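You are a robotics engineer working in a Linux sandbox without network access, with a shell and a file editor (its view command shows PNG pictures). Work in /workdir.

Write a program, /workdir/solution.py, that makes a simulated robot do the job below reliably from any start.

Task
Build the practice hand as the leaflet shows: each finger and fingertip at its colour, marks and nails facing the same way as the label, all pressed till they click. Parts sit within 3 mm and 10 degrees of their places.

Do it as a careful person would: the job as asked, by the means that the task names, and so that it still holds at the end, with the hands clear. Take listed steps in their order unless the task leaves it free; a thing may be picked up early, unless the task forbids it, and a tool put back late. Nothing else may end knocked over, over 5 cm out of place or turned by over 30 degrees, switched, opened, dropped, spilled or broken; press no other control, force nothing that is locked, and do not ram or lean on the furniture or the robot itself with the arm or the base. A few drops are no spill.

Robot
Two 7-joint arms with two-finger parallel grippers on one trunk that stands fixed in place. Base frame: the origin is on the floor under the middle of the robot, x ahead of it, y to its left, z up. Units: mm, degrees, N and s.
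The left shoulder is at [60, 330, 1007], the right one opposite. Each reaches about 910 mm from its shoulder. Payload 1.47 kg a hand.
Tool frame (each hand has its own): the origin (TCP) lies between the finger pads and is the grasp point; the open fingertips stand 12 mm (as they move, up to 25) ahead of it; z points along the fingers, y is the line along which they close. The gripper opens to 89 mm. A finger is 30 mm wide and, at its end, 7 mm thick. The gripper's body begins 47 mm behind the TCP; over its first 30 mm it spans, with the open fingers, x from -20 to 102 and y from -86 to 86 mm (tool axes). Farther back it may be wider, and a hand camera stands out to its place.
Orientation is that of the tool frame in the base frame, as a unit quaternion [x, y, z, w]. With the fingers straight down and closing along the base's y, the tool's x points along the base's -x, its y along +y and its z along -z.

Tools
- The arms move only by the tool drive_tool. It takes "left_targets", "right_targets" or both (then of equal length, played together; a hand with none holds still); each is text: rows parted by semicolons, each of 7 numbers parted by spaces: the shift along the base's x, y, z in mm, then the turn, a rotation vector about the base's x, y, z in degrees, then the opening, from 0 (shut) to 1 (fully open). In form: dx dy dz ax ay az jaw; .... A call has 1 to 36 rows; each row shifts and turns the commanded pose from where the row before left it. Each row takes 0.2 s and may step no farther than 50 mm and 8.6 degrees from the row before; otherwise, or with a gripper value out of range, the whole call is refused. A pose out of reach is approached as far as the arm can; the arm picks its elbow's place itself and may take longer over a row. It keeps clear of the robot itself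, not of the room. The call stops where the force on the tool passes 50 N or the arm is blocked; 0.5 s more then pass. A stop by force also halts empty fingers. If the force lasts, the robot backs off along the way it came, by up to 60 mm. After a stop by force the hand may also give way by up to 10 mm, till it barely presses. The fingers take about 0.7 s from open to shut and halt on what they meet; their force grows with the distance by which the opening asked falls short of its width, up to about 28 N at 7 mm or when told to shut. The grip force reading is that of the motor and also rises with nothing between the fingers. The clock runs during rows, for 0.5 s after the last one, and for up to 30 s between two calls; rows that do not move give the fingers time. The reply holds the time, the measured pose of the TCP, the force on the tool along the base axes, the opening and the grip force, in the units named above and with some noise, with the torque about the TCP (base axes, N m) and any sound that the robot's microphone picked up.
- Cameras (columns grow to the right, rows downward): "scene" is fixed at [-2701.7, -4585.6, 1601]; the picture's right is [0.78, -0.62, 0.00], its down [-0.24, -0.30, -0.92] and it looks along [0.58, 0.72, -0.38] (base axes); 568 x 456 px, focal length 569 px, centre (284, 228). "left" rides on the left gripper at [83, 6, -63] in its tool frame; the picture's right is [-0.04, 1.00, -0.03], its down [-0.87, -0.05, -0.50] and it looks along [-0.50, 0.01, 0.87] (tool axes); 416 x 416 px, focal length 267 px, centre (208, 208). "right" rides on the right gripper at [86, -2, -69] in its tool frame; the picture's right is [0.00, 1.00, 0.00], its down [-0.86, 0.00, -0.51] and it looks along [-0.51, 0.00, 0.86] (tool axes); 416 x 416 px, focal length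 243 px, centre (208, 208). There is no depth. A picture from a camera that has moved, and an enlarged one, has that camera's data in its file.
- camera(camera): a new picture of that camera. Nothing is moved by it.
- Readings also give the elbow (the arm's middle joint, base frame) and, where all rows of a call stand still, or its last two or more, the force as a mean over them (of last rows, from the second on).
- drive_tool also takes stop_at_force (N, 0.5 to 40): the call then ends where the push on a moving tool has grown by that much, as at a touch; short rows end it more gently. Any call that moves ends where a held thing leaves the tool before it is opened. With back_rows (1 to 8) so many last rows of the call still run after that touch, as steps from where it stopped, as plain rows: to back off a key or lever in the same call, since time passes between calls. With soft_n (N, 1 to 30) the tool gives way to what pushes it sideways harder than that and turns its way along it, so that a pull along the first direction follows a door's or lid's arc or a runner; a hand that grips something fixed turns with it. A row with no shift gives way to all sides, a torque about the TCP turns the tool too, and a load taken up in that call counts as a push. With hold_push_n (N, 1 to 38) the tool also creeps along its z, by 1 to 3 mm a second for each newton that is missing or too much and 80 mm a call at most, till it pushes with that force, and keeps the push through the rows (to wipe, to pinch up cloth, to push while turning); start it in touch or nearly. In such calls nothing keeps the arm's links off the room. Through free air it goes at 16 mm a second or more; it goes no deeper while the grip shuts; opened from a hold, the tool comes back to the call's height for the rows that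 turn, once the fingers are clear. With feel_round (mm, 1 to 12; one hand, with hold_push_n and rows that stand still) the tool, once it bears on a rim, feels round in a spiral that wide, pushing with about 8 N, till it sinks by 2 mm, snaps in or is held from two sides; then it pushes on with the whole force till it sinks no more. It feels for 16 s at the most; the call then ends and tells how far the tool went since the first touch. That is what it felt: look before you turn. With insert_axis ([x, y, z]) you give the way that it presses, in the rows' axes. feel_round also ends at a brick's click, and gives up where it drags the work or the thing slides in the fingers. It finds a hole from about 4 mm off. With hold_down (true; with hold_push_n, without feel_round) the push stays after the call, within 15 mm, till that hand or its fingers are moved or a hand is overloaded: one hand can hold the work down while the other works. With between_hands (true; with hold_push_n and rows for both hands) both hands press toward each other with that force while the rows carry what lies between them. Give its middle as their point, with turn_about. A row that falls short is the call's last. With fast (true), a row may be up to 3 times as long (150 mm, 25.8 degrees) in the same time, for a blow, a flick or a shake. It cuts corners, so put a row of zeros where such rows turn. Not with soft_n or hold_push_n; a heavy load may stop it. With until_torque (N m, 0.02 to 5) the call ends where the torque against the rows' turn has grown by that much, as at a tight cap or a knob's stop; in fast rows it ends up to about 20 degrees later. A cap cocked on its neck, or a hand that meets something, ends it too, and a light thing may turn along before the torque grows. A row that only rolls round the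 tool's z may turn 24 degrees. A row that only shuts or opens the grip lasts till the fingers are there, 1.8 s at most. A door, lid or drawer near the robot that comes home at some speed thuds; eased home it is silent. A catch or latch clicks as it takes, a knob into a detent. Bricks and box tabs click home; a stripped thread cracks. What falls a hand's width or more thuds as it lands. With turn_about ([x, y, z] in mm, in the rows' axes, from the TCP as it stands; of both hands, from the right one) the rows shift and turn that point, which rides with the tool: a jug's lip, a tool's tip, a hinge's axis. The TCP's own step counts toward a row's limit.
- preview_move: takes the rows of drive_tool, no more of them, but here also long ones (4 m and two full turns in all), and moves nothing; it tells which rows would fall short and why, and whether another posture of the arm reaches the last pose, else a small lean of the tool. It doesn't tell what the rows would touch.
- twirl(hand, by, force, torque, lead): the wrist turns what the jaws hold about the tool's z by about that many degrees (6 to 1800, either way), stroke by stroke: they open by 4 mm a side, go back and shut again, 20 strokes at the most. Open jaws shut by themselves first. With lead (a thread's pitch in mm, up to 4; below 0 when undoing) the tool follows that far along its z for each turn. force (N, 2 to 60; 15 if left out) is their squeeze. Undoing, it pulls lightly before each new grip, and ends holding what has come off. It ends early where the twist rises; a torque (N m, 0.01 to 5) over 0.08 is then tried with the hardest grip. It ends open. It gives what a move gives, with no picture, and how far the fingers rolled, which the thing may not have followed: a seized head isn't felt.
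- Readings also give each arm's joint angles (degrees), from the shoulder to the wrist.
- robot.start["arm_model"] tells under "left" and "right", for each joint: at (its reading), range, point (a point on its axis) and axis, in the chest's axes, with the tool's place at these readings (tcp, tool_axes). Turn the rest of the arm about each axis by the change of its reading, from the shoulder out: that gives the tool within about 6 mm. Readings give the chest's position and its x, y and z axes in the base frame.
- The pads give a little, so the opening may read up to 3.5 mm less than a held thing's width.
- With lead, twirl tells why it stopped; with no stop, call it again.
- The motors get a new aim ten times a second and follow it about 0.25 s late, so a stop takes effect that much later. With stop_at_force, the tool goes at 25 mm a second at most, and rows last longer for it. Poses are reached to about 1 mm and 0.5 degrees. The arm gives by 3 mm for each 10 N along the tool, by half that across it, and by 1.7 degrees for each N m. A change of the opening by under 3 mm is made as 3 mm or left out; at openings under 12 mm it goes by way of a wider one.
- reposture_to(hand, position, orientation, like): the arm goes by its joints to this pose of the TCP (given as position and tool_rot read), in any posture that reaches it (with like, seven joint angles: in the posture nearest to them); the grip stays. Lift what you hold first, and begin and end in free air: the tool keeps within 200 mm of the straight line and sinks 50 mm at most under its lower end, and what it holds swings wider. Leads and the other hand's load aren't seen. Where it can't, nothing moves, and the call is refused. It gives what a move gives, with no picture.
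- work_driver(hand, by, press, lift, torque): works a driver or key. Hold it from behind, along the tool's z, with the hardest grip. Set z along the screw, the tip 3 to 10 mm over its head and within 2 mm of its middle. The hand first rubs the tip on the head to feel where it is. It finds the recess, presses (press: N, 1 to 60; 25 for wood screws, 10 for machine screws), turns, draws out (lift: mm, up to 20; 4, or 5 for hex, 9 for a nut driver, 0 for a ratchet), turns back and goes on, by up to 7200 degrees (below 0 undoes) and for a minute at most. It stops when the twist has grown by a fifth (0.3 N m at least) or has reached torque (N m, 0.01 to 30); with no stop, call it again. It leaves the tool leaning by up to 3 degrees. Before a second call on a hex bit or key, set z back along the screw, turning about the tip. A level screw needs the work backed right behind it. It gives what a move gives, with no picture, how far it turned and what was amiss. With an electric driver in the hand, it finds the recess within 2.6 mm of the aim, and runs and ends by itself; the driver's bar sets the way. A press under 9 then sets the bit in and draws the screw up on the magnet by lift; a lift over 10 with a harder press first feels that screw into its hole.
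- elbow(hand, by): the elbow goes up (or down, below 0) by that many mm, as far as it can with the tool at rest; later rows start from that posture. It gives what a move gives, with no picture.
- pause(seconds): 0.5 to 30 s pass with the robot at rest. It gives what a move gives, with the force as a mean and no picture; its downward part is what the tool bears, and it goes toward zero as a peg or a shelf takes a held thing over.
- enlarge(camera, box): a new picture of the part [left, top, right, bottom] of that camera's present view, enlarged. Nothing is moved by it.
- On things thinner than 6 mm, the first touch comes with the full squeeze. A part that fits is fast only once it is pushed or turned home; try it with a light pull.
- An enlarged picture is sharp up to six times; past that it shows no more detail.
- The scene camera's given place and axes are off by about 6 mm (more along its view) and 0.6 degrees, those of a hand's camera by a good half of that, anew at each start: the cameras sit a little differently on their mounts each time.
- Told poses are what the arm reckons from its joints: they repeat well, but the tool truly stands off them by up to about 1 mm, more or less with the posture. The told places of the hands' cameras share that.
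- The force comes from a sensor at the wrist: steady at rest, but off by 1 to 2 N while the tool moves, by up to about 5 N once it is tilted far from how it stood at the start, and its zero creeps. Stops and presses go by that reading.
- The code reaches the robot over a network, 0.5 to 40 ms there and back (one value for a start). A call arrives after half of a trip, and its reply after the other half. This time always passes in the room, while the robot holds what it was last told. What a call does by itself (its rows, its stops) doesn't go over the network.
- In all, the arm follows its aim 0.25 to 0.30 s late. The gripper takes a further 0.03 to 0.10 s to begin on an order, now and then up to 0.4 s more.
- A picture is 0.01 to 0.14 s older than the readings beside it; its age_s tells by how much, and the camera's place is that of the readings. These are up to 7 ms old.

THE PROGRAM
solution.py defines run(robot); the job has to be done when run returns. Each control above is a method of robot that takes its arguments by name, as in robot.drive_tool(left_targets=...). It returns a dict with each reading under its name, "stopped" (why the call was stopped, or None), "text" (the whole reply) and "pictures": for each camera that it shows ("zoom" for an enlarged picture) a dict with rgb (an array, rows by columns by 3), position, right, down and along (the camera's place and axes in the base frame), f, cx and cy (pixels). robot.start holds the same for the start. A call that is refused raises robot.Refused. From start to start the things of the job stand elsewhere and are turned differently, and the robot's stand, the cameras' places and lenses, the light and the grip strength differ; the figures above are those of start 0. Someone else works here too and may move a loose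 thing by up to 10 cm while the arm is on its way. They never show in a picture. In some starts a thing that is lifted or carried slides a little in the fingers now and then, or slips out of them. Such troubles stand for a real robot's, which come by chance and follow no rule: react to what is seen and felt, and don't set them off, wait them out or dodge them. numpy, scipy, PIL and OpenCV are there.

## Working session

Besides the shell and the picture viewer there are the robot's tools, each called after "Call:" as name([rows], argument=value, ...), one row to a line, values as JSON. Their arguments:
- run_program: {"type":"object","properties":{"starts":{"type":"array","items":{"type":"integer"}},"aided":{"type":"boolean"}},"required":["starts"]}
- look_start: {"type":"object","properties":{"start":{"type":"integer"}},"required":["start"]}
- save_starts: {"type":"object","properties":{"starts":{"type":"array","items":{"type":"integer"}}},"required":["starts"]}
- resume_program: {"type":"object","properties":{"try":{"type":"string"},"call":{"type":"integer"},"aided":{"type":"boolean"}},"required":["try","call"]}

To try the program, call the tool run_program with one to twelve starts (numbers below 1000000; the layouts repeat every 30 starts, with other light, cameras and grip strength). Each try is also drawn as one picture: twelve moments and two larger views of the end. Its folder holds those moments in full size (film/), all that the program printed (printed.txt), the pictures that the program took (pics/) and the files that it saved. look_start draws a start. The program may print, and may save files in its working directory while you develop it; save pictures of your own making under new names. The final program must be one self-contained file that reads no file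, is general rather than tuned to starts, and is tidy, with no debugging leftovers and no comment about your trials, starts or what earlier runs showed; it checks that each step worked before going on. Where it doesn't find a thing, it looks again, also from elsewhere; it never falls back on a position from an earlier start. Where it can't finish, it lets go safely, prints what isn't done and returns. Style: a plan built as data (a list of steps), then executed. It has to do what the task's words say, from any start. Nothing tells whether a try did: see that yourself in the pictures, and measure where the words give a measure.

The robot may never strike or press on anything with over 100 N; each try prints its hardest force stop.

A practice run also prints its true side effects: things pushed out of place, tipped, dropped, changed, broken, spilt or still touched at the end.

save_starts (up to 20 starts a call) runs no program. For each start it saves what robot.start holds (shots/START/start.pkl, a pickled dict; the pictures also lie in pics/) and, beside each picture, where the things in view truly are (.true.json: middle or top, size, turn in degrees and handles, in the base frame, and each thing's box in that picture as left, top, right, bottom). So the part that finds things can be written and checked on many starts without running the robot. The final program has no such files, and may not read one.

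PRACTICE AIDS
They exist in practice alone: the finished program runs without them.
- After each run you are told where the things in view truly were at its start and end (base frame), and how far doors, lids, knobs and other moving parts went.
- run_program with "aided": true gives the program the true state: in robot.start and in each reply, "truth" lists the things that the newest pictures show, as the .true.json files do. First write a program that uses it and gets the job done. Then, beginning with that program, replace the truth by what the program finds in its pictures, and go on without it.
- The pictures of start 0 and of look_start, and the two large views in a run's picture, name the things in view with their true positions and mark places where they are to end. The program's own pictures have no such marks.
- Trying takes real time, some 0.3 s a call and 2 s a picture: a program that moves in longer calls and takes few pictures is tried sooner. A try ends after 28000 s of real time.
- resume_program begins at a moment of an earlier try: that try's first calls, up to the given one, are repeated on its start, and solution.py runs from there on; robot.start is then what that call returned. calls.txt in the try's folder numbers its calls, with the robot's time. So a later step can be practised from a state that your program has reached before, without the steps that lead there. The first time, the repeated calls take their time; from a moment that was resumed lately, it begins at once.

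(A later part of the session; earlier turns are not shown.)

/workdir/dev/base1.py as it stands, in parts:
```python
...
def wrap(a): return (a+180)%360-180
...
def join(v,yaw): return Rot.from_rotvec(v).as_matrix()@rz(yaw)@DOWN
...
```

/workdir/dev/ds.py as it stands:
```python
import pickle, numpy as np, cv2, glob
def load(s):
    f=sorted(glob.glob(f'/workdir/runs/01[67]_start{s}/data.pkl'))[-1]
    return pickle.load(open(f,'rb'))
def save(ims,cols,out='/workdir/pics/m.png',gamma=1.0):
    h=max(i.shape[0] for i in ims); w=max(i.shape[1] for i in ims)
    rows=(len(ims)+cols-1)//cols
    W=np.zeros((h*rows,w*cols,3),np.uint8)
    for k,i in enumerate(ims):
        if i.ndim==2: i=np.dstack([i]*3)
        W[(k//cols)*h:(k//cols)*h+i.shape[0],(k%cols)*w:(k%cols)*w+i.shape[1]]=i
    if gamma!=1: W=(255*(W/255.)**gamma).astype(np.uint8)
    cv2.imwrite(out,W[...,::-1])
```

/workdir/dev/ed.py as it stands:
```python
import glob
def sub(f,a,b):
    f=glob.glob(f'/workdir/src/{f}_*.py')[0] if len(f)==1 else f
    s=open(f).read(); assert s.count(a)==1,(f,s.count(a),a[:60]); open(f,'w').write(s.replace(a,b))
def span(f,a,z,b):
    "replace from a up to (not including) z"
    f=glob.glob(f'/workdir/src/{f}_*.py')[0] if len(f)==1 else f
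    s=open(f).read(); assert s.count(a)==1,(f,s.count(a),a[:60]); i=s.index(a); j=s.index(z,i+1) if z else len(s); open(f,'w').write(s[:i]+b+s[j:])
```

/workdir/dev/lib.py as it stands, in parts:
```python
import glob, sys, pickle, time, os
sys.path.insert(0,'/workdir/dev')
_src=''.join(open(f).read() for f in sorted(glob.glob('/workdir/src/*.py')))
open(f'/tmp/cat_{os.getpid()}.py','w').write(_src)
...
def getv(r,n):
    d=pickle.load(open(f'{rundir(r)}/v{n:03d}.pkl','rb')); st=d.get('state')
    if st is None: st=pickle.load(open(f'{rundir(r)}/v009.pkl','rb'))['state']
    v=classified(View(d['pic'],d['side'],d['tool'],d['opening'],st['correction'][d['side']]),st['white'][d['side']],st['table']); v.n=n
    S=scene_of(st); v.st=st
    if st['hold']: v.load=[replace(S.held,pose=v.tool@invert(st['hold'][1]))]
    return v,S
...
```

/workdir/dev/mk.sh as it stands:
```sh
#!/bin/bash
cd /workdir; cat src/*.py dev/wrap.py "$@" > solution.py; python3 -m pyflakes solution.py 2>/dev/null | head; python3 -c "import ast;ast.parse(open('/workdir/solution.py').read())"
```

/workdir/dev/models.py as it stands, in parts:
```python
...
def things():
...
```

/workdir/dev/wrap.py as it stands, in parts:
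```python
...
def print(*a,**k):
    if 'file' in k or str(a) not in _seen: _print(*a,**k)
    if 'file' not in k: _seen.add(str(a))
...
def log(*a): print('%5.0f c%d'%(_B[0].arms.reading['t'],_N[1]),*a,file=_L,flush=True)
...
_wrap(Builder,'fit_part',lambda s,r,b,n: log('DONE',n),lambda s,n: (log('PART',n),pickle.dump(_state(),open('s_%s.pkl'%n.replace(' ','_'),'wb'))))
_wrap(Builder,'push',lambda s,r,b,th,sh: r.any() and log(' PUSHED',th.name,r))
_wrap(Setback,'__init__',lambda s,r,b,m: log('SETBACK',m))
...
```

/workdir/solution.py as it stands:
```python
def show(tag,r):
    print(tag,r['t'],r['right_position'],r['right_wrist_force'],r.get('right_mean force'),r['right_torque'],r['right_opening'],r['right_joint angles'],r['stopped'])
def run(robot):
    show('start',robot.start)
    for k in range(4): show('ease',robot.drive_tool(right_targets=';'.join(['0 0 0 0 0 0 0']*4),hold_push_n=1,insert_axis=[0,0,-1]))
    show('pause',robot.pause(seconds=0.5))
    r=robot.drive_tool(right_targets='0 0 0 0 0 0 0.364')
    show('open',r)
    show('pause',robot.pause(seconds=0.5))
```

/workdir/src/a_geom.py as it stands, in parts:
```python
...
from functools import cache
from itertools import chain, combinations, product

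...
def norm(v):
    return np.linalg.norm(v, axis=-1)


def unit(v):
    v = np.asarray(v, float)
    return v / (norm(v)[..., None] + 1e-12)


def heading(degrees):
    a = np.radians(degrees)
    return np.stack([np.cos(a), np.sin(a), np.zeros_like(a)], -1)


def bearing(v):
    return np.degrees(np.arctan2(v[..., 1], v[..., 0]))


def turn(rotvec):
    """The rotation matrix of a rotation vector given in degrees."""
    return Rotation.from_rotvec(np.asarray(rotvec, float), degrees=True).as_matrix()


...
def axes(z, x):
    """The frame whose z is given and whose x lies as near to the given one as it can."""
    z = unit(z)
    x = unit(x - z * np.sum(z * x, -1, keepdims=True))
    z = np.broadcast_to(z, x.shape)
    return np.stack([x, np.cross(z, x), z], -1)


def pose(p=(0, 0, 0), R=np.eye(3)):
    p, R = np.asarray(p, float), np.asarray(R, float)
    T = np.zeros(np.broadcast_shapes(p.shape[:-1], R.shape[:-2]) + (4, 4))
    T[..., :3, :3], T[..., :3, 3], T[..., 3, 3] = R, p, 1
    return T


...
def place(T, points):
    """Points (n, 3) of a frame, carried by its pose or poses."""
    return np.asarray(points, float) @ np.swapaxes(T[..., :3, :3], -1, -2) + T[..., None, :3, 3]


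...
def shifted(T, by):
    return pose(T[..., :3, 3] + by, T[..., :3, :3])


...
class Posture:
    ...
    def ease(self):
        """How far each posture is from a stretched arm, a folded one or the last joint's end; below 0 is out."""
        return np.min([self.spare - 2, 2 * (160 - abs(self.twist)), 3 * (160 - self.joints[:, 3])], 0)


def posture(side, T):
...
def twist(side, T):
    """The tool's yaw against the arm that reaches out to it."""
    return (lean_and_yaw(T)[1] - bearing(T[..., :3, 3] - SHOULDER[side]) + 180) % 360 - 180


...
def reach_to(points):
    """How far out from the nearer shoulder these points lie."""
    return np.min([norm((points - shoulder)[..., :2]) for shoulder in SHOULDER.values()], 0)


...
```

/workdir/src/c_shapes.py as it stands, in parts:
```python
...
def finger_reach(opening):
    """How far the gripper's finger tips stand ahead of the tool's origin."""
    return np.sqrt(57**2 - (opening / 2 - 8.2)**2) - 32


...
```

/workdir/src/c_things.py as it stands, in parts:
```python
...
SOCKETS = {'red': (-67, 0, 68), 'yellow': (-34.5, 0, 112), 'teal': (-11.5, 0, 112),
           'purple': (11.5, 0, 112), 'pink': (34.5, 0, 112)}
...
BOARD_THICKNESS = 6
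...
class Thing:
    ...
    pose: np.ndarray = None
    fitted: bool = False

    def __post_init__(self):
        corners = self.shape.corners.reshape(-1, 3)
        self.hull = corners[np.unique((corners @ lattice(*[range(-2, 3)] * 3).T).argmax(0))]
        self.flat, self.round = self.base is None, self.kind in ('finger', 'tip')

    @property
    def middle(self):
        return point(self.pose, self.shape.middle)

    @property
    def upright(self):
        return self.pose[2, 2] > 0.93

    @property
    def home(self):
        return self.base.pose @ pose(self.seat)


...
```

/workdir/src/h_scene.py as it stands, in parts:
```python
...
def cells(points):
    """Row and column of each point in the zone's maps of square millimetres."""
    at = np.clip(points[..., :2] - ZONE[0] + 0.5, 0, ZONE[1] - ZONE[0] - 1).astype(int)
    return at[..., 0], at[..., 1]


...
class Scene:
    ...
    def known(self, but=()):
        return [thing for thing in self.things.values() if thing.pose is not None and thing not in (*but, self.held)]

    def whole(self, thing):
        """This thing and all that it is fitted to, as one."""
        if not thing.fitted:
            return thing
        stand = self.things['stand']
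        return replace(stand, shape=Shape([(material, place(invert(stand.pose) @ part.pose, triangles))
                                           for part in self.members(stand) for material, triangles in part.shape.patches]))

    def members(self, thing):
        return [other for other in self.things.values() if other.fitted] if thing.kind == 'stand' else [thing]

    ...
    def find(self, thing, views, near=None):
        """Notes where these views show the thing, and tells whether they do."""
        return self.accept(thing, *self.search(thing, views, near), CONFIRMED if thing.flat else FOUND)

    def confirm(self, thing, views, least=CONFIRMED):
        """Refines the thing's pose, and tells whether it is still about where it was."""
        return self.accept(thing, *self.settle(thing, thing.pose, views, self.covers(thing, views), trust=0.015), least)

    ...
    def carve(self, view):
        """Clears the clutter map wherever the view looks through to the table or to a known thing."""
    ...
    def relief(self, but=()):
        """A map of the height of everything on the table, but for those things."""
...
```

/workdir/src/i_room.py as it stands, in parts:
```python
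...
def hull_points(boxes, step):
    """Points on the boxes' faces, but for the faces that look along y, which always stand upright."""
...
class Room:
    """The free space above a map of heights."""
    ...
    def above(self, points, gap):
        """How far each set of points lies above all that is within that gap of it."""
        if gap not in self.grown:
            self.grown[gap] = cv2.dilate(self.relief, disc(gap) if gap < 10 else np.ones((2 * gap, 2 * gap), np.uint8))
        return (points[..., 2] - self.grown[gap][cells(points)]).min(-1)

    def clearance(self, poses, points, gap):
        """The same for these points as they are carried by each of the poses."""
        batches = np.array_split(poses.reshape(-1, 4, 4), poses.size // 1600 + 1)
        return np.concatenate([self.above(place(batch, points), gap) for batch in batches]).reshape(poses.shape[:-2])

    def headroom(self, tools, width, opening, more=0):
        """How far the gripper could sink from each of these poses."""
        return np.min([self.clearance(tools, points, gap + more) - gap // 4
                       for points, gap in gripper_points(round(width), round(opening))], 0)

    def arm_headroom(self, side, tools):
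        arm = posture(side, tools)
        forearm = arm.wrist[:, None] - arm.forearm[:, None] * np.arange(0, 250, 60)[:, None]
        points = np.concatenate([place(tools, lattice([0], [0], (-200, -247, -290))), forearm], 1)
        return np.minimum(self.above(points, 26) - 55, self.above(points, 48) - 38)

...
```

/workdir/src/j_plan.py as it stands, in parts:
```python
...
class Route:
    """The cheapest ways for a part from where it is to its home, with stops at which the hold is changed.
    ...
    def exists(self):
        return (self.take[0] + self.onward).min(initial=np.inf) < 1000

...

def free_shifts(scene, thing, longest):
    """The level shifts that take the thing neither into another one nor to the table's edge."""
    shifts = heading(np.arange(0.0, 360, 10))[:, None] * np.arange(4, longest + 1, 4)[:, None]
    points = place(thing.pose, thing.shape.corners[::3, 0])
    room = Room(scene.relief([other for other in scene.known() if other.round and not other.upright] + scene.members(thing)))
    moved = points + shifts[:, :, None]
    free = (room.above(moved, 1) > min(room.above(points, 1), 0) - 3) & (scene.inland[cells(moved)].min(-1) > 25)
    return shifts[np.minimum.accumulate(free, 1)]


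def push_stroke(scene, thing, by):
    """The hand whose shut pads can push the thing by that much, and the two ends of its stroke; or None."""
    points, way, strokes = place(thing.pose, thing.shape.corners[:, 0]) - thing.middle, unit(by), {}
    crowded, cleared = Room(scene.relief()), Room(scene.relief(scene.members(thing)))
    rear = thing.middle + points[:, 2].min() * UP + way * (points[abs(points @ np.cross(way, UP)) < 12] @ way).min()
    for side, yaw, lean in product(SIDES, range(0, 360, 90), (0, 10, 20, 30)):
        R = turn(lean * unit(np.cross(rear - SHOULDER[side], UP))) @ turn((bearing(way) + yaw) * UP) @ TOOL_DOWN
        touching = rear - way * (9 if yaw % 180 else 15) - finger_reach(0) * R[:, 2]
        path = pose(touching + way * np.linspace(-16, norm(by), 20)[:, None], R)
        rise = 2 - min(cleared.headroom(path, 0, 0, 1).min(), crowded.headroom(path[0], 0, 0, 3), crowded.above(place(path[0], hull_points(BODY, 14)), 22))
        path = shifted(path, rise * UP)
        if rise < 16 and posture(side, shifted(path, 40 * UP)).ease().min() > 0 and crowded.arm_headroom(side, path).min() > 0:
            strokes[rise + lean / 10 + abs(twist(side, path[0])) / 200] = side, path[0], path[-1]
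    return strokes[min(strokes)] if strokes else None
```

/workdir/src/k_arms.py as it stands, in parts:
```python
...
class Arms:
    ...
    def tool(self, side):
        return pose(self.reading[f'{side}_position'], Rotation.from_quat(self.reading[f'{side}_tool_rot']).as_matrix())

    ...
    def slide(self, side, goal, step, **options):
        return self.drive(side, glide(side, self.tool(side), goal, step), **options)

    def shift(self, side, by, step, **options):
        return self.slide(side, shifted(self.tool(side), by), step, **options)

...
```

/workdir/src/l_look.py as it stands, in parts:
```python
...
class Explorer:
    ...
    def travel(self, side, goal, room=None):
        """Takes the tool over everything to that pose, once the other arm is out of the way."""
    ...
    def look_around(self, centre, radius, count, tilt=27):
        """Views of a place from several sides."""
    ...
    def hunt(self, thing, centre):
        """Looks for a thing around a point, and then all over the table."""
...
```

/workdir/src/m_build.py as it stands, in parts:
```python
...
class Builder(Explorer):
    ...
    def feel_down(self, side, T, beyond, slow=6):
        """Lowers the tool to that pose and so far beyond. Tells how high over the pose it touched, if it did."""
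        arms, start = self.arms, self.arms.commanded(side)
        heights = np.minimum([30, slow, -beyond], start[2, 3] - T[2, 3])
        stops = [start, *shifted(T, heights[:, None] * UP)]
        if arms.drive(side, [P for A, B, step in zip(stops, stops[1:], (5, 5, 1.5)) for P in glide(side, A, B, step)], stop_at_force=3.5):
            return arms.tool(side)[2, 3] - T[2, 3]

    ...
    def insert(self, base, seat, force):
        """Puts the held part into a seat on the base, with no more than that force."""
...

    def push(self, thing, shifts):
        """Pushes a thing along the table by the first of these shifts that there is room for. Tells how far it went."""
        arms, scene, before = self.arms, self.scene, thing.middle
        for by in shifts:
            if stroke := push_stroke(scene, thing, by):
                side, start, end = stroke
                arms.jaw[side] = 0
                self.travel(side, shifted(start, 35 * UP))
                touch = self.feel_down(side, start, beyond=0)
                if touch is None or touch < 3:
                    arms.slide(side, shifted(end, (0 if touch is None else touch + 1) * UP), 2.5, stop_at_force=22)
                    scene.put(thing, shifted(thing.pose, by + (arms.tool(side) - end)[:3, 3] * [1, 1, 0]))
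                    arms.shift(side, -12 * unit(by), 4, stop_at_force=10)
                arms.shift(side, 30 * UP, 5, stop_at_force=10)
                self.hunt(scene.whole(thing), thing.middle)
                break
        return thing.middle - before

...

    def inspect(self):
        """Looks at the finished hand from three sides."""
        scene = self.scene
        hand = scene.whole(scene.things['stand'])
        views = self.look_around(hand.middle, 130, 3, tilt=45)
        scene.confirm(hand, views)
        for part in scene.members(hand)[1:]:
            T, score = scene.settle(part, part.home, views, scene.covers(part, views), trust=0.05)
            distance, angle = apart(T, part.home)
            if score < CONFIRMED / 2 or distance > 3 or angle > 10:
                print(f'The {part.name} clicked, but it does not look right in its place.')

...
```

```bash
cd /workdir && cat > /tmp/e3.py <<'E'
import sys; sys.path.insert(0,'/workdir/dev')
from ed import *
span('j','def free_shifts',None,'''def free_shifts(scene, thing, longest):
    """The level shifts that take the thing neither into one that won't give way nor to the table's edge."""
    shifts = heading(np.arange(0.0, 360, 10))[:, None] * np.arange(4, longest + 1, 4)[:, None]
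    points = place(thing.pose, thing.shape.corners[::3, 0])
    room = Room(scene.relief([other for other in scene.known() if other.lying] + scene.members(thing)))
    moved = points + shifts[:, :, None]
    free = room.above(moved, 1) > min(room.above(points, 1), 0) - 3
    free &= scene.inland[cells(moved)].min(-1) > min(scene.inland[cells(points)].min(), 45 if thing.round else 25)
    return shifts[np.minimum.accumulate(free, 1)]


def loosening_pushes(scene, part):
    """Things to push and their shifts, roughly those first that leave the part with the most room."""
    neighbours = [thing for thing in scene.known([part])
                  if thing.lying and norm(thing.middle - part.middle) < thing.shape.radius + part.shape.radius]
    pushes, gains = [], []
    for thing in neighbours + [scene.things['rack'] if part.upright and part.round else part]:
        crowd = cv2.GaussianBlur(np.float32(scene.relief([thing]) > scene.table + BOARD_THICKNESS + 3), None, 14)
        points, shifts = place(thing.pose, thing.hull), free_shifts(scene, thing, 20 if thing.flat else 40)
        for by in shifts[norm(shifts) > 14]:
            pushes.append((thing, by))
            gains.append(np.mean(crowd[cells(points)] - crowd[cells(points + by)]) + RANDOM.normal(0, 0.03))
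    return [pushes[k] for k in np.argsort(gains)[::-1]]


@dataclass
class Stroke:
    """A push of a thing by the shut pads of a hand, which go from the start to the end."""
    thing: Thing
    by: np.ndarray
    side: str
    start: np.ndarray
    end: np.ndarray


def push_stroke(scene, thing, by):
    """The lowest stroke that there is room for, or None."""
    points, way, strokes = place(thing.pose, thing.shape.corners[:, 0]), unit(by), {}
    centre = points.mean(0) if thing.round else thing.middle
    along, across, height = (points - centre).dot(axes(UP, way)).T
    crowded, cleared = Room(scene.relief()), Room(scene.relief(scene.members(thing)))
    for side, yaw, lean in product(SIDES, range(0, 360, 90), (0, 10, 20, 30)):
        half_length, half_width = (9, 15) if yaw % 180 else (15, 9)
        rear = centre + height.min() * UP + way * along[abs(across) < abs(across).min() + half_width].min()
        R = turn(lean * unit(np.cross(rear - SHOULDER[side], UP))) @ turn((bearing(way) + yaw) * UP) @ TOOL_DOWN
        path = pose(rear - finger_reach(0) * R[:, 2] + way * (np.linspace(-16, norm(by), 20)[:, None] - half_length), R)
        rise = 2 - min(cleared.headroom(path, 0, 0, 1).min(), crowded.headroom(path[0], 0, 0, 3),
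                       crowded.clearance(path[0], hull_points(BODY, 14), 22))
        path = shifted(path, rise * UP)
        reached = posture(side, shifted(path, 40 * UP)).ease().min() > 0 and crowded.arm_headroom(side, path).min() > 0
        if reached and rise < (11.5 if thing.round else 16):
            strokes[rise + (lean + half_length) / 10 + abs(twist(side, path[0])) / 200] = Stroke(thing, by, side, path[0], path[-1])
    return strokes[min(strokes)] if strokes else None


def push_strokes(scene, pushes):
    """Strokes for those of these pushes that there is room for."""
    return filter(None, (push_stroke(scene, thing, by) for thing, by in pushes))
''')
sub('c_things.py'.join(['/workdir/src/','']),'''    @property
    def home(self):''','''    @property
    def lying(self):
        return self.round and not self.upright

    @property
    def home(self):''')
span('m','    def push(self','    def inspect','''    def push(self, stroke):
        """Pushes a thing along the table, and tells how far it went."""
        arms, scene, side, thing, before = self.arms, self.scene, stroke.side, stroke.thing, stroke.thing.middle
        arms.jaw[side] = 0
        self.travel(side, shifted(stroke.start, 35 * UP))
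        touch = self.feel_down(side, stroke.start, beyond=0)
        if touch is None or touch < 3:
            arms.slide(side, shifted(stroke.end, (0 if touch is None else touch + 1) * UP), 2.5, stop_at_force=22)
            scene.put(thing, shifted(thing.pose, stroke.by + (arms.tool(side) - stroke.end)[:3, 3] * [1, 1, 0]))
            arms.shift(side, -12 * unit(stroke.by), 4, stop_at_force=10)
        arms.shift(side, 30 * UP, 5, stop_at_force=10)
        self.hunt(scene.whole(thing), thing.middle)
        return thing.middle - before

    def make_way(self, part):
        """Where no grip takes the part home: looks afresh, then draws the stand nearer or pushes something aside."""
        scene = self.scene

        def helps(stroke):
            thing = part if stroke.thing.flat else stroke.thing
            before, thing.pose = thing.pose, shifted(thing.pose, stroke.by)
            exists, thing.pose = Route(scene, part).exists(), before
            return exists

        views = self.look_around(part.middle, 170, 4)
        for other in scene.known([part]):
            if other.round and not other.fitted and norm(other.middle - part.middle) < 90 and not scene.confirm(other, views, FOUND):
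                scene.find(other, views)
        for view in views:
            scene.carve(view)
        self.hunt(part, part.middle)
        route = Route(scene, part)
        if np.isinf(route.put[1]).all():
            self.draw_stand_near(norm(self.stand_drawn_by) + 25)
        elif not route.exists() and (strokes := list(islice(push_strokes(scene, loosening_pushes(scene, part)), 8))):
            self.push(next(filter(helps, strokes), strokes[0]))

    def draw_stand_near(self, most=44):
        """Pushes the stand a little toward the robot, if the hand's places lie beyond easy reach."""
        stand = self.scene.things['stand']
        for _ in range(4):
            shifts = np.vstack([np.zeros(3), free_shifts(self.scene, stand, 44)])
            lack = np.maximum(reach_to(place(stand.pose, list(SOCKETS.values())) + shifts[:, None]).max(1) - EASY_REACH, 0)
            useful = (lack < lack[0] - 7) & (norm(self.stand_drawn_by + shifts) < most + 0.5)
            pushes = [(stand, shifts[k]) for k in np.argsort(lack + norm(shifts) / 4) if useful[k]]
            if not (stroke := next(push_strokes(self.scene, pushes[:40]), None)):
                return
            self.stand_drawn_by += self.push(stroke)

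''')
sub('a','from itertools import chain, combinations, product','from itertools import combinations, islice, product')
sub('dev/wrap.py',"lambda s,r,b,th,sh: r.any() and log(' PUSHED',th.name,r)","lambda s,r,b,k: log(' PUSHED',k.thing.name,k.by,r)")
E
python3 /tmp/e3.py; grep -n "chain" src/*.py; cat > /tmp/t.py <<'E'
import sys; sys.path.insert(0,'/workdir/dev')
exec(open('/workdir/dev/lib.py').read())
for n in (76,93,123):
    v,S=getv('031_start68',n); p=S.things['teal tip']; t=time.time()
    P=loosening_pushes(S,p); print(len(P),time.time()-t)
    for k in islice(push_strokes(S,P),8):
        th=k.thing; b=th.pose; th.pose=shifted(b,k.by); e=Route(S,p).exists(); th.pose=b
        print(th.name,k.by,k.start[2,3]-S.table-24,e,round(time.time()-t))
E
OMP_NUM_THREADS=1 python3 /tmp/t.py
```

```text
200 0.08181238174438477
teal tip [16.  0.  0.] 12.134187717142368 True 11
red tip [27.57 -4.86  0.  ] 14.851399501256537 True 14
red tip [15.76 -2.78  0.  ] 10.829838969223601 True 16
red tip [19.7  -3.47  0.  ] 11.391063495780372 True 19
red tip [24.  0.  0.] 12.277389809692068 True 21
red tip [28.  0.  0.] 12.277389809692068 True 23
red tip [32.  0.  0.] 12.297707668151133 True 26
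teal tip [18.79 -6.84  0.  ] 12.17820552855494 True 29
95 0.0764307975769043
red tip [13.86 -8.    0.  ] 13.013437597506595 True 7
red tip [23.64  4.17  0.  ] 12.250441735635718 True 8
red tip [18.79 -6.84  0.  ] 13.67877295139067 True 10
red tip [ 2.78 15.76  0.  ] 13.610431839017679 True 12
red tip [15.04 -5.47  0.  ] 11.925161611217959 True 14
red tip [15.76 -2.78  0.  ] 14.04295687284332 True 15
red tip [20.  0.  0.] 12.277389809692068 True 18
red tip [18.79  6.84  0.  ] 10.935459195082785 True 19
180 0.0805668830871582
teal tip [  2.78 -15.76   0.  ] 12.111314454150147 True 6
teal tip [  6.84 -18.79   0.  ] 12.287364945807099 True 12
teal tip [ 10.28 -12.26   0.  ] 7.149997455562243 True 17
teal tip [ 15.43 -18.39   0.  ] 12.565712506219143 True 20
teal tip [  8.   -13.86   0.  ] 7.149997455562243 True 21
teal tip [ 10.   -17.32   0.  ] 10.916251262766423 True 22
teal tip [  5.47 -15.04   0.  ] 10.782143492134765 True 24
teal tip [ 12.26 -10.28   0.  ] 7.149997455562243 True 26
```

```bash
cd /workdir && dev/mk.sh
```

```text
(no output)
```

Call:
run_program(starts=[45,64,68,66,65,63,42,43,46,47,48,74], aided=true)

```text
start 45: the program ran to its end; ended at 2259 s after 852 calls; force stops 0; side effects: none; picture: runs/034_start45/film.png
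truly, at the start (base frame, mm): practice hand stand middle [695.0, 114.0, 789.0], turned 165.0 degrees; plastic palm middle [644.0, 419.0, 789.0], turned -53.0 degrees; plastic thumb middle [779.0, -83.0, 775.0], turned 145.0 degrees; plastic index finger middle [720.0, -14.0, 781.0], turned -3.0 degrees; plastic long finger middle [703.0, -229.0, 813.0], turned 93.0 degrees; plastic ring finger middle [696.0, -79.0, 811.0], turned -87.0 degrees; plastic little finger middle [734.0, -159.0, 781.0], turned -140.0 degrees; red fingertip middle [617.0, -22.0, 780.0], turned 54.0 degrees; yellow fingertip middle [654.0, -204.0, 780.0], turned 62.0 degrees; teal fingertip middle [585.0, -130.0, 780.0], turned -83.0 degrees; purple fingertip middle [607.0, -201.0, 790.0], turned 96.0 degrees; pink fingertip middle [631.0, -58.0, 780.0], turned 123.0 degrees; pink parts board middle [658.0, -131.0, 776.0], turned -87.0 degrees; grey parts board middle [690.0, 359.0, 775.0], turned -98.0 degrees
truly, at the end (base frame, mm): practice hand stand middle [641.0, 157.0, 789.0], turned 166.0 degrees; plastic palm middle [656.0, 153.0, 846.0], turned 166.0 degrees; plastic index finger middle [674.0, 149.0, 926.0], turned 167.0 degrees; plastic long finger middle [652.0, 154.0, 930.0], turned 167.0 degrees; plastic ring finger middle [630.0, 160.0, 928.0], turned 167.0 degrees; plastic little finger middle [607.0, 165.0, 920.0], turned 166.0 degrees; red fingertip middle [706.0, 141.0, 910.0], turned 167.0 degrees; yellow fingertip middle [674.0, 149.0, 970.0], turned 167.0 degrees; teal fingertip middle [652.0, 155.0, 979.0], turned 165.0 degrees; purple fingertip middle [630.0, 160.0, 974.0], turned 166.0 degrees; pink fingertip middle [607.0, 165.0, 959.0], turned 168.0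 degrees
truly, parts that move: acetone pump slides from 0 (shut) to 8 (open) mm: -0 at the start, -0 to -0 on the way, -0 at the end
palm: it would not go in
palm: it has shifted in the grip
red finger: there was no room to take it
red tip: there was no room to take it
real 2294s cpu 267s 272MB

start 64: the program ran to its end; ended at 1312 s after 498 calls; force stops 0; side effects: none; picture: runs/034_start64/film.png
truly, at the start (base frame, mm): practice hand stand middle [541.0, 75.0, 791.0], turned 48.0 degrees; plastic palm middle [763.0, 304.0, 785.0], turned -152.0 degrees; plastic thumb middle [565.0, -275.0, 782.0], turned 113.0 degrees; plastic index finger middle [580.0, -129.0, 809.0], turned -96.0 degrees; plastic long finger middle [622.0, -103.0, 815.0], turned 60.0 degrees; plastic ring finger middle [505.0, -261.0, 811.0], turned -115.0 degrees; plastic little finger middle [607.0, -196.0, 782.0], turned 137.0 degrees; red fingertip middle [564.0, -32.0, 782.0], turned -142.0 degrees; yellow fingertip middle [528.0, -148.0, 782.0], turned 114.0 degrees; teal fingertip middle [469.0, -236.0, 782.0], turned 24.0 degrees; purple fingertip middle [486.0, -178.0, 791.0], turned 73.0 degrees; pink fingertip middle [513.0, -63.0, 782.0], turned -171.0 degrees; pink parts board middle [538.0, -172.0, 777.0], turned -119.0 degrees; grey parts board middle [644.0, 306.0, 777.0], turned -99.0 degrees; cotton pad middle [717.0, -279.0, 771.0], its own corners [[694.0, -244.0, 770.0], [683.0, -292.0, 770.0], [740.0, -314.0, 771.0], [751.0, -265.0, 771.0]], 100% lying open; cotton pad middle [700.0, -346.0, 771.0], its own corners [[671.0, -315.0, 770.0], [669.0, -366.0, 770.0], [729.0, -377.0, 770.0], [731.0, -326.0, 770.0]], 100% lying open
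truly, at the end (base frame, mm): practice hand stand middle [541.0, 75.0, 791.0], turned 48.0 degrees; plastic palm middle [530.0, 64.0, 848.0], turned 48.0 degrees; plastic thumb middle [496.0, 26.0, 875.0], turned 48.0 degrees; plastic index finger middle [518.0, 50.0, 927.0], turned 48.0 degrees; plastic long finger middle [533.0, 67.0, 932.0], turned 48.0 degrees; plastic ring finger middle [548.0, 84.0, 929.0], turned 51.0 degrees; plastic little finger middle [564.0, 101.0, 922.0], turned 48.0 degrees; red fingertip middle [496.0, 25.0, 911.0], turned 48.0 degrees; yellow fingertip middle [518.0, 49.0, 971.0], turned 46.0 degrees; teal fingertip middle [533.0, 66.0, 981.0], turned 48.0 degrees; purple fingertip middle [549.0, 85.0, 976.0], turned 54.0 degrees; pink fingertip middle [564.0, 101.0, 960.0], turned 48.0 degrees
real 1568s cpu 212s 243MB

start 68: the program ran to its end; ended at 1720 s after 664 calls; force stops 0; side effects: none; picture: runs/034_start68/film.png
truly, at the start (base frame, mm): practice hand stand middle [682.0, 114.0, 776.0], turned 84.0 degrees; plastic palm middle [650.0, 353.0, 776.0], turned -20.0 degrees; plastic thumb middle [740.0, -50.0, 762.0], turned -32.0 degrees; plastic index finger middle [748.0, -5.0, 762.0], turned -97.0 degrees; plastic long finger middle [717.0, -240.0, 800.0], turned -75.0 degrees; plastic ring finger middle [679.0, -95.0, 797.0], turned 105.0 degrees; plastic little finger middle [663.0, -167.0, 768.0], turned -167.0 degrees; red fingertip middle [581.0, -101.0, 767.0], turned 63.0 degrees; yellow fingertip middle [546.0, -251.0, 761.0], turned -178.0 degrees; teal fingertip middle [571.0, -75.0, 767.0], turned -103.0 degrees; purple fingertip middle [584.0, -191.0, 767.0], turned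 119.0 degrees; pink fingertip middle [609.0, -179.0, 776.0], turned 81.0 degrees; pink parts board middle [653.0, -154.0, 762.0], turned -75.0 degrees
truly, at the end (base frame, mm): practice hand stand middle [664.0, 111.0, 776.0], turned 80.0 degrees; plastic palm middle [661.0, 95.0, 833.0], turned 80.0 degrees; plastic thumb middle [653.0, 45.0, 861.0], turned 84.0 degrees; plastic index finger middle [658.0, 77.0, 913.0], turned 81.0 degrees; plastic long finger middle [662.0, 100.0, 917.0], turned 80.0 degrees; plastic little finger middle [670.0, 145.0, 907.0], turned 78.0 degrees; red fingertip middle [653.0, 44.0, 897.0], turned 86.0 degrees; yellow fingertip middle [659.0, 76.0, 957.0], turned 80.0 degrees; teal fingertip middle [663.0, 100.0, 966.0], turned 79.0 degrees; purple fingertip middle [666.0, 123.0, 961.0], turned 81.0 degrees; pink fingertip middle [670.0, 145.0, 946.0], turned 80.0 degrees
truly, parts that move: acetone pump slides from 0 (shut) to 8 (open) mm: -0 at the start, -0 to -0 on the way, -0 at the end
yellow finger: the yellow finger is no longer in the grip
pink finger: the pink finger is no longer in the grip
teal tip: there was no room to take it
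pink tip: the pink tip is no longer in the grip
The yellow finger clicked, but it does not look right in its place.
real 1912s cpu 263s 289MB

start 66: the program ran to its end; ended at 1230 s after 482 calls; force stops 0; side effects: none; picture: runs/034_start66/film.png
truly, at the start (base frame, mm): practice hand stand middle [641.0, 114.0, 782.0], turned 87.0 degrees; plastic palm middle [625.0, 392.0, 781.0], turned -133.0 degrees; plastic thumb middle [535.0, -113.0, 773.0], turned -83.0 degrees; plastic index finger middle [692.0, -9.0, 774.0], turned -10.0 degrees; plastic long finger middle [634.0, -68.0, 805.0], turned -85.0 degrees; plastic ring finger middle [654.0, -110.0, 803.0], turned 77.0 degrees; plastic little finger middle [646.0, -210.0, 796.0], turned -86.0 degrees; red fingertip middle [547.0, -233.0, 773.0], turned -63.0 degrees; yellow fingertip middle [593.0, -154.0, 773.0], turned -118.0 degrees; teal fingertip middle [586.0, -16.0, 782.0], turned -79.0 degrees; purple fingertip middle [557.0, -66.0, 773.0], turned -160.0 degrees; pink fingertip middle [611.0, -188.0, 773.0], turned -125.0 degrees; pink parts board middle [614.0, -107.0, 768.0], turned -94.0 degrees; grey parts board middle [631.0, 311.0, 768.0], turned -70.0 degrees
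truly, at the end (base frame, mm): practice hand stand middle [641.0, 113.0, 782.0], turned 86.0 degrees; plastic palm middle [640.0, 98.0, 839.0], turned 86.0 degrees; plastic thumb middle [636.0, 46.0, 867.0], turned 87.0 degrees; plastic index finger middle [639.0, 79.0, 919.0], turned 86.0 degrees; plastic long finger middle [640.0, 102.0, 923.0], turned 89.0 degrees; plastic ring finger middle [642.0, 125.0, 921.0], turned 86.0 degrees; plastic little finger middle [643.0, 148.0, 913.0], turned 86.0 degrees; red fingertip middle [637.0, 46.0, 903.0], turned 86.0 degrees; yellow fingertip middle [639.0, 78.0, 963.0], turned 86.0 degrees; teal fingertip middle [641.0, 102.0, 972.0], turned 89.0 degrees; purple fingertip middle [642.0, 124.0, 967.0], turned 88.0 degrees; pink fingertip middle [644.0, 148.0, 952.0], turned 86.0 degrees
yellow finger: it has shifted in the grip
teal tip: it has shifted in the grip
real 1485s cpu 188s 262MB

start 65: the program ran to its end; ended at 1265 s after 490 calls; force stops 0; side effects: none; picture: runs/034_start65/film.png
truly, at the start (base frame, mm): practice hand stand middle [609.0, 174.0, 782.0], turned -156.0 degrees; plastic palm middle [643.0, 391.0, 781.0], turned 110.0 degrees; plastic thumb middle [528.0, -129.0, 773.0], turned -31.0 degrees; plastic index finger middle [691.0, -51.0, 773.0], turned -139.0 degrees; plastic long finger middle [613.0, -258.0, 806.0], turned 82.0 degrees; plastic ring finger middle [648.0, -113.0, 803.0], turned 80.0 degrees; plastic little finger middle [684.0, -138.0, 773.0], turned -18.0 degrees; red fingertip middle [546.0, -204.0, 782.0], turned 88.0 degrees; yellow fingertip middle [507.0, -202.0, 773.0], turned -131.0 degrees; teal fingertip middle [617.0, -81.0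, 773.0], turned -137.0 degrees; purple fingertip middle [573.0, -67.0, 782.0], turned -113.0 degrees; pink fingertip middle [572.0, -159.0, 773.0], turned 84.0 degrees; pink parts board middle [598.0, -152.0, 768.0], turned -104.0 degrees; grey parts board middle [625.0, 358.0, 768.0], turned -99.0 degrees
truly, at the end (base frame, mm): practice hand stand middle [609.0, 174.0, 782.0], turned -156.0 degrees; plastic palm middle [623.0, 181.0, 839.0], turned -156.0 degrees; plastic thumb middle [670.0, 202.0, 866.0], turned -155.0 degrees; plastic index finger middle [640.0, 188.0, 918.0], turned -158.0 degrees; plastic long finger middle [619.0, 179.0, 923.0], turned -156.0 degrees; plastic ring finger middle [598.0, 169.0, 920.0], turned -156.0 degrees; plastic little finger middle [577.0, 160.0, 913.0], turned -156.0 degrees; red fingertip middle [670.0, 202.0, 903.0], turned -156.0 degrees; yellow fingertip middle [640.0, 189.0, 963.0], turned -157.0 degrees; teal fingertip middle [619.0, 179.0, 971.0], turned -155.0 degrees; purple fingertip middle [598.0, 170.0, 966.0], turned -159.0 degrees; pink fingertip middle [577.0, 160.0, 952.0], turned -156.0 degrees
truly, parts that move: acetone pump slides from 0 (shut) to 8 (open) mm: -0 at the start, -0 to -0 on the way, -0 at the end
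yellow finger: the pads met something on their way down
pink finger: the pads met something on their way down
real 1499s cpu 199s 258MB

start 63: the program ran to its end; ended at 1231 s after 494 calls; force stops 0; side effects: none; picture: runs/034_start63/film.png
truly, at the start (base frame, mm): practice hand stand middle [614.0, -6.0, 786.0], turned 80.0 degrees; plastic palm middle [656.0, 244.0, 786.0], turned -128.0 degrees; plastic thumb middle [596.0, -294.0, 778.0], turned -15.0 degrees; plastic index finger middle [713.0, -154.0, 777.0], turned 83.0 degrees; plastic long finger middle [600.0, -356.0, 810.0], turned 80.0 degrees; plastic ring finger middle [647.0, -214.0, 808.0], turned -114.0 degrees; plastic little finger middle [708.0, -271.0, 772.0], turned -101.0 degrees; red fingertip middle [562.0, -207.0, 787.0], turned -78.0 degrees; yellow fingertip middle [484.0, -369.0, 771.0], turned -122.0 degrees; teal fingertip middle [565.0, -145.0, 777.0], turned -75.0 degrees; purple fingertip middle [518.0, -200.0, 777.0], turned -117.0 degrees; pink fingertip middle [544.0, -253.0, 777.0], turned -120.0 degrees; pink parts board middle [593.0, -249.0, 773.0], turned -108.0 degrees; cotton pad middle [777.0, -427.0, 767.0], its own corners [[746.0, -399.0, 766.0], [747.0, -449.0, 766.0], [807.0, -456.0, 766.0], [806.0, -406.0, 766.0]], 100% lying open; cotton pad middle [789.0, -359.0, 767.0], its own corners [[764.0, -326.0, 766.0], [756.0, -375.0, 766.0], [814.0, -393.0, 766.0], [822.0, -343.0, 766.0]], 100% lying open; gel brush middle [771.0, -135.0, 768.0], turned -99.0 degrees
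truly, at the end (base frame, mm): practice hand stand middle [652.0, -36.0, 786.0], turned 89.0 degrees; plastic palm middle [651.0, -51.0, 843.0], turned 89.0 degrees; plastic thumb middle [650.0, -103.0, 871.0], turned 90.0 degrees; plastic index finger middle [651.0, -70.0, 923.0], turned 88.0 degrees; plastic long finger middle [651.0, -47.0, 927.0], turned 87.0 degrees; plastic ring finger middle [652.0, -24.0, 925.0], turned 89.0 degrees; plastic little finger middle [652.0, -1.0, 917.0], turned 90.0 degrees; red fingertip middle [650.0, -103.0, 907.0], turned 88.0 degrees; yellow fingertip middle [651.0, -70.0, 967.0], turned 89.0 degrees; teal fingertip middle [652.0, -47.0, 976.0], turned 89.0 degrees; purple fingertip middle [652.0, -24.0, 971.0], turned 89.0 degrees; pink fingertip middle [653.0, -1.0, 956.0], turned 91.0 degrees
truly, parts that move: acetone pump slides from 0 (shut) to 8 (open) mm: -0 at the start, -0 to -0 on the way, -0 at the end
palm: the stand has moved
real 1546s cpu 200s 262MB

start 42: the program ran to its end; ended at 1369 s after 557 calls; force stops 0; side effects: none; picture: runs/034_start42/film.png
truly, at the start (base frame, mm): practice hand stand middle [640.0, 282.0, 777.0], turned -67.0 degrees; plastic palm middle [544.0, 430.0, 776.0], turned -91.0 degrees; plastic thumb middle [664.0, -82.0, 768.0], turned -93.0 degrees; plastic index finger middle [648.0, 138.0, 769.0], turned -169.0 degrees; plastic long finger middle [689.0, 89.0, 801.0], turned 87.0 degrees; plastic ring finger middle [704.0, -60.0, 798.0], turned 98.0 degrees; plastic little finger middle [658.0, 31.0, 768.0], turned -31.0 degrees; red fingertip middle [590.0, 92.0, 768.0], turned -135.0 degrees; yellow fingertip middle [555.0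, -89.0, 762.0], turned -174.0 degrees; teal fingertip middle [552.0, 157.0, 762.0], turned -31.0 degrees; purple fingertip middle [586.0, -38.0, 768.0], turned -84.0 degrees; pink fingertip middle [571.0, 34.0, 768.0], turned -150.0 degrees; pink parts board middle [654.0, 35.0, 763.0], turned -84.0 degrees; cotton pad middle [844.0, -26.0, 757.0], its own corners [[811.0, 0.0, 757.0], [816.0, -50.0, 757.0], [876.0, -52.0, 757.0], [871.0, -2.0, 757.0]], 100% lying open; gel brush middle [765.0, 173.0, 758.0], turned -79.0 degrees; cotton pad middle [849.0, -95.0, 757.0], its own corners [[812.0, -75.0, 757.0], [826.0, -124.0, 757.0], [886.0, -115.0, 757.0], [872.0, -67.0, 757.0]], 100% lying open
truly, at the end (base frame, mm): practice hand stand middle [640.0, 285.0, 777.0], turned -63.0 degrees; plastic palm middle [633.0, 299.0, 834.0], turned -63.0 degrees; plastic index finger middle [625.0, 316.0, 913.0], turned -63.0 degrees; plastic long finger middle [635.0, 295.0, 918.0], turned -64.0 degrees; plastic ring finger middle [645.0, 275.0, 915.0], turned -62.0 degrees; plastic little finger middle [656.0, 254.0, 908.0], turned -61.0 degrees; yellow fingertip middle [624.0, 316.0, 958.0], turned -64.0 degrees; teal fingertip middle [635.0, 295.0, 967.0], turned -63.0 degrees; purple fingertip middle [645.0, 275.0, 962.0], turned -64.0 degrees; pink fingertip middle [655.0, 254.0, 947.0], turned -63.0 degrees; grey parts board middle [587.0, 471.0, 763.0], turned -110.0 degrees
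yellow finger: it would not go in
real 1671s cpu 220s 250MB

start 43: the program ran to its end; ended at 1002 s after 405 calls; force stops 0; side effects: none; picture: runs/034_start43/film.png
truly, at the start (base frame, mm): practice hand stand middle [652.0, -29.0, 778.0], turned -71.0 degrees; plastic palm middle [722.0, 100.0, 817.0], turned 165.0 degrees; plastic thumb middle [738.0, -189.0, 764.0], turned -171.0 degrees; plastic index finger middle [618.0, -220.0, 796.0], turned 67.0 degrees; plastic long finger middle [612.0, -367.0, 802.0], turned -101.0 degrees; plastic ring finger middle [651.0, -171.0, 799.0], turned -107.0 degrees; plastic little finger middle [700.0, -317.0, 764.0], turned -64.0 degrees; red fingertip middle [573.0, -209.0, 778.0], turned 78.0 degrees; yellow fingertip middle [561.0, -361.0, 769.0], turned 74.0 degrees; teal fingertip middle [580.0, -294.0, 769.0], turned 20.0 degrees; purple fingertip middle [582.0, -170.0, 769.0], turned -102.0 degrees; pink fingertip middle [534.0, -233.0, 769.0], turned 37.0 degrees; pink parts board middle [592.0, -262.0, 764.0], turned -101.0 degrees
truly, at the end (base frame, mm): practice hand stand middle [651.0, -29.0, 778.0], turned -71.0 degrees; plastic palm middle [646.0, -14.0, 835.0], turned -71.0 degrees; plastic thumb middle [629.0, 34.0, 862.0], turned -71.0 degrees; plastic index finger middle [640.0, 4.0, 914.0], turned -70.0 degrees; plastic long finger middle [648.0, -18.0, 919.0], turned -70.0 degrees; plastic ring finger middle [655.0, -40.0, 916.0], turned -68.0 degrees; plastic little finger middle [663.0, -61.0, 909.0], turned -72.0 degrees; red fingertip middle [629.0, 34.0, 898.0], turned -70.0 degrees; yellow fingertip middle [640.0, 4.0, 959.0], turned -71.0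 degrees; teal fingertip middle [647.0, -18.0, 968.0], turned -70.0 degrees; purple fingertip middle [655.0, -40.0, 963.0], turned -69.0 degrees; pink fingertip middle [663.0, -61.0, 948.0], turned -70.0 degrees
truly, parts that move: acetone pump slides from 0 (shut) to 8 (open) mm: -0 at the start, -0 to -0 on the way, -0 at the end
yellow finger: the yellow finger is no longer in the grip
yellow finger: it has shifted in the grip
real 1293s cpu 179s 250MB

start 46: the program ran to its end; ended at 1568 s after 643 calls; force stops 0; side effects: none; picture: runs/034_start46/film.png
truly, at the start (base frame, mm): practice hand stand middle [681.0, 228.0, 792.0], turned -27.0 degrees; plastic palm middle [635.0, 453.0, 791.0], turned 50.0 degrees; plastic thumb middle [600.0, -169.0, 777.0], turned -4.0 degrees; plastic index finger middle [631.0, 112.0, 783.0], turned 41.0 degrees; plastic long finger middle [687.0, 60.0, 816.0], turned 103.0 degrees; plastic ring finger middle [722.0, -86.0, 813.0], turned 108.0 degrees; plastic little finger middle [699.0, 12.0, 806.0], turned -83.0 degrees; red fingertip middle [607.0, 30.0, 792.0], turned 115.0 degrees; teal fingertip middle [584.0, 97.0, 783.0], turned 95.0 degrees; pink fingertip middle [598.0, -17.0, 792.0], turned 96.0 degrees; grey parts board middle [623.0, 420.0, 778.0], turned -77.0 degrees; practice nail middle [831.0, 348.0, 780.0], turned -110.0 degrees; practice nail middle [821.0, 451.0, 780.0], turned -122.0 degrees
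truly, at the end (base frame, mm): practice hand stand middle [683.0, 231.0, 792.0], turned -20.0 degrees; plastic palm middle [669.0, 237.0, 849.0], turned -21.0 degrees; plastic thumb middle [621.0, 255.0, 876.0], turned -21.0 degrees; plastic index finger middle [651.0, 243.0, 928.0], turned -21.0 degrees; plastic long finger middle [673.0, 235.0, 933.0], turned -18.0 degrees; plastic ring finger middle [694.0, 227.0, 930.0], turned -21.0 degrees; plastic little finger middle [716.0, 219.0, 923.0], turned -19.0 degrees; red fingertip middle [621.0, 255.0, 912.0], turned -18.0 degrees; yellow fingertip middle [651.0, 243.0, 973.0], turned -22.0 degrees; teal fingertip middle [673.0, 235.0, 982.0], turned -18.0 degrees; purple fingertip middle [695.0, 226.0, 977.0], turned -17.0 degrees; pink fingertip middle [715.0, 219.0, 961.0], turned -22.0 degrees
palm: the pads met something on their way down
yellow finger: it has shifted in the grip
teal tip: the teal tip is no longer in the grip
red tip: there was no room to take it
red tip: the red tip is no longer in the grip
red tip: the pads met something on their way down
red tip: the grip missed it
real 1800s cpu 235s 280MB

start 47: the program ran to its end; ended at 1476 s after 587 calls; force stops 0; side effects: none; picture: runs/034_start47/film.png
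truly, at the start (base frame, mm): practice hand stand middle [592.0, 92.0, 774.0], turned 76.0 degrees; plastic palm middle [697.0, 332.0, 774.0], turned -154.0 degrees; plastic thumb middle [564.0, -255.0, 760.0], turned -106.0 degrees; plastic index finger middle [622.0, -33.0, 766.0], turned -101.0 degrees; plastic long finger middle [716.0, -237.0, 798.0], turned 98.0 degrees; plastic ring finger middle [694.0, -88.0, 796.0], turned -82.0 degrees; plastic little finger middle [732.0, -154.0, 766.0], turned 164.0 degrees; red fingertip middle [606.0, -111.0, 765.0], turned -173.0 degrees; yellow fingertip middle [574.0, -66.0, 765.0], turned -140.0 degrees; teal fingertip middle [624.0, -182.0, 765.0], turned 83.0 degrees; purple fingertip middle [562.0, -173.0, 759.0], turned 110.0 degrees; pink fingertip middle [615.0, -229.0, 765.0], turned 138.0 degrees; grey parts board middle [674.0, 280.0, 760.0], turned -98.0 degrees; pink parts board middle [662.0, -144.0, 761.0], turned -82.0 degrees
truly, at the end (base frame, mm): practice hand stand middle [596.0, 98.0, 774.0], turned 74.0 degrees; plastic palm middle [592.0, 82.0, 831.0], turned 75.0 degrees; plastic thumb middle [578.0, 33.0, 859.0], turned 75.0 degrees; plastic index finger middle [587.0, 64.0, 911.0], turned 73.0 degrees; plastic long finger middle [593.0, 86.0, 915.0], turned 74.0 degrees; plastic ring finger middle [599.0, 109.0, 913.0], turned 75.0 degrees; plastic little finger middle [605.0, 131.0, 905.0], turned 75.0 degrees; red fingertip middle [579.0, 32.0, 895.0], turned 74.0 degrees; yellow fingertip middle [587.0, 64.0, 955.0], turned 74.0 degrees; teal fingertip middle [594.0, 86.0, 964.0], turned 76.0 degrees; purple fingertip middle [600.0, 109.0, 959.0], turned 75.0 degrees; pink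 fingertip middle [606.0, 130.0, 944.0], turned 77.0 degrees
yellow finger: the pads met something on their way down
teal tip: it has shifted in the grip
yellow tip: the yellow tip is no longer in the grip
The red finger clicked, but it does not look right in its place.
real 1760s cpu 252s 260MB

start 48: the program ran to its end; ended at 1257 s after 511 calls; force stops 0; side effects: none; picture: runs/034_start48/film.png
truly, at the start (base frame, mm): practice hand stand middle [647.0, 114.0, 792.0], turned -105.0 degrees; plastic palm middle [632.0, 344.0, 791.0], turned 101.0 degrees; plastic thumb middle [551.0, -205.0, 784.0], turned 13.0 degrees; plastic index finger middle [729.0, -47.0, 778.0], turned 141.0 degrees; plastic long finger middle [611.0, -224.0, 816.0], turned -97.0 degrees; plastic ring finger middle [639.0, -76.0, 813.0], turned 79.0 degrees; plastic little finger middle [657.0, -174.0, 783.0], turned 158.0 degrees; red fingertip middle [580.0, -66.0, 783.0], turned 13.0 degrees; yellow fingertip middle [578.0, -200.0, 783.0], turned 69.0 degrees; teal fingertip middle [507.0, -185.0, 783.0], turned 144.0 degrees; purple fingertip middle [544.0, -5.0, 783.0], turned 57.0 degrees; pink fingertip middle [529.0, -73.0, 783.0], turned -88.0 degrees; pink parts board middle [590.0, -118.0, 778.0], turned -101.0 degrees; grey parts board middle [666.0, 324.0, 778.0], turned -83.0 degrees
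truly, at the end (base frame, mm): practice hand stand middle [647.0, 115.0, 792.0], turned -104.0 degrees; plastic palm middle [651.0, 130.0, 849.0], turned -104.0 degrees; plastic thumb middle [663.0, 180.0, 877.0], turned -105.0 degrees; plastic index finger middle [656.0, 148.0, 929.0], turned -104.0 degrees; plastic long finger middle [650.0, 126.0, 933.0], turned -105.0 degrees; plastic ring finger middle [644.0, 104.0, 931.0], turned -104.0 degrees; plastic little finger middle [639.0, 81.0, 923.0], turned -105.0 degrees; red fingertip middle [663.0, 180.0, 913.0], turned -105.0 degrees; yellow fingertip middle [655.0, 149.0, 973.0], turned -103.0 degrees; teal fingertip middle [649.0, 126.0, 982.0], turned -101.0 degrees; purple fingertip middle [644.0, 103.0, 977.0], turned -104.0 degrees; pink fingertip middle [638.0, 82.0, 962.0], turned -103.0 degrees
truly, parts that move: acetone pump slides from 0 (shut) to 8 (open) mm: -0 at the start, -0 to -0 on the way, -0 at the end
The red finger clicked, but it does not look right in its place.
real 1540s cpu 207s 254MB

start 74: the program ran to its end; ended at 2796 s after 1139 calls; force stops 0; side effects: none; picture: runs/034_start74/film.png
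truly, at the start (base frame, mm): practice hand stand middle [698.0, 1.0, 790.0], turned -69.0 degrees; plastic palm middle [749.0, 256.0, 790.0], turned -111.0 degrees; plastic thumb middle [533.0, -321.0, 782.0], turned 65.0 degrees; plastic index finger middle [627.0, -120.0, 782.0], turned 130.0 degrees; plastic long finger middle [632.0, -329.0, 814.0], turned -101.0 degrees; plastic ring finger middle [661.0, -181.0, 812.0], turned 88.0 degrees; plastic little finger middle [687.0, -226.0, 782.0], turned -47.0 degrees; red fingertip middle [547.0, -191.0, 781.0], turned -27.0 degrees; yellow fingertip middle [561.0, -130.0, 781.0], turned -69.0 degrees; teal fingertip middle [605.0, -207.0, 781.0], turned -106.0 degrees; purple fingertip middle [537.0, -238.0, 781.0], turned -142.0 degrees; pink fingertip middle [587.0, -261.0, 781.0], turned -152.0 degrees; pink parts board middle [612.0, -223.0, 777.0], turned -101.0 degrees; instrument tray middle [689.0, -569.0, 782.0], turned -55.0 degrees; cotton pad middle [780.0, -403.0, 771.0], its own corners [[751.0, -373.0, 770.0], [749.0, -423.0, 770.0], [809.0, -434.0, 770.0], [811.0, -384.0, 770.0]], 100% lying open
truly, at the end (base frame, mm): practice hand stand middle [658.0, -5.0, 790.0], turned -71.0 degrees; plastic palm middle [653.0, 10.0, 847.0], turned -71.0 degrees; plastic index finger middle [647.0, 27.0, 927.0], turned -71.0 degrees; plastic ring finger middle [662.0, -16.0, 929.0], turned -71.0 degrees; plastic little finger middle [670.0, -38.0, 922.0], turned -71.0 degrees; red fingertip middle [636.0, 59.0, 912.0], turned -71.0 degrees; yellow fingertip middle [647.0, 27.0, 971.0], turned -70.0 degrees; teal fingertip middle [654.0, 5.0, 980.0], turned -67.0 degrees; purple fingertip middle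 [537.0, -238.0, 781.0], turned -142.0 degrees
palm: it would not go in
pink finger: it did not click
purple tip: there was no room to take it
Stopped: the purple tip would not go home. Not done: fit part purple tip, inspect
real 2793s cpu 549s 269MB
```

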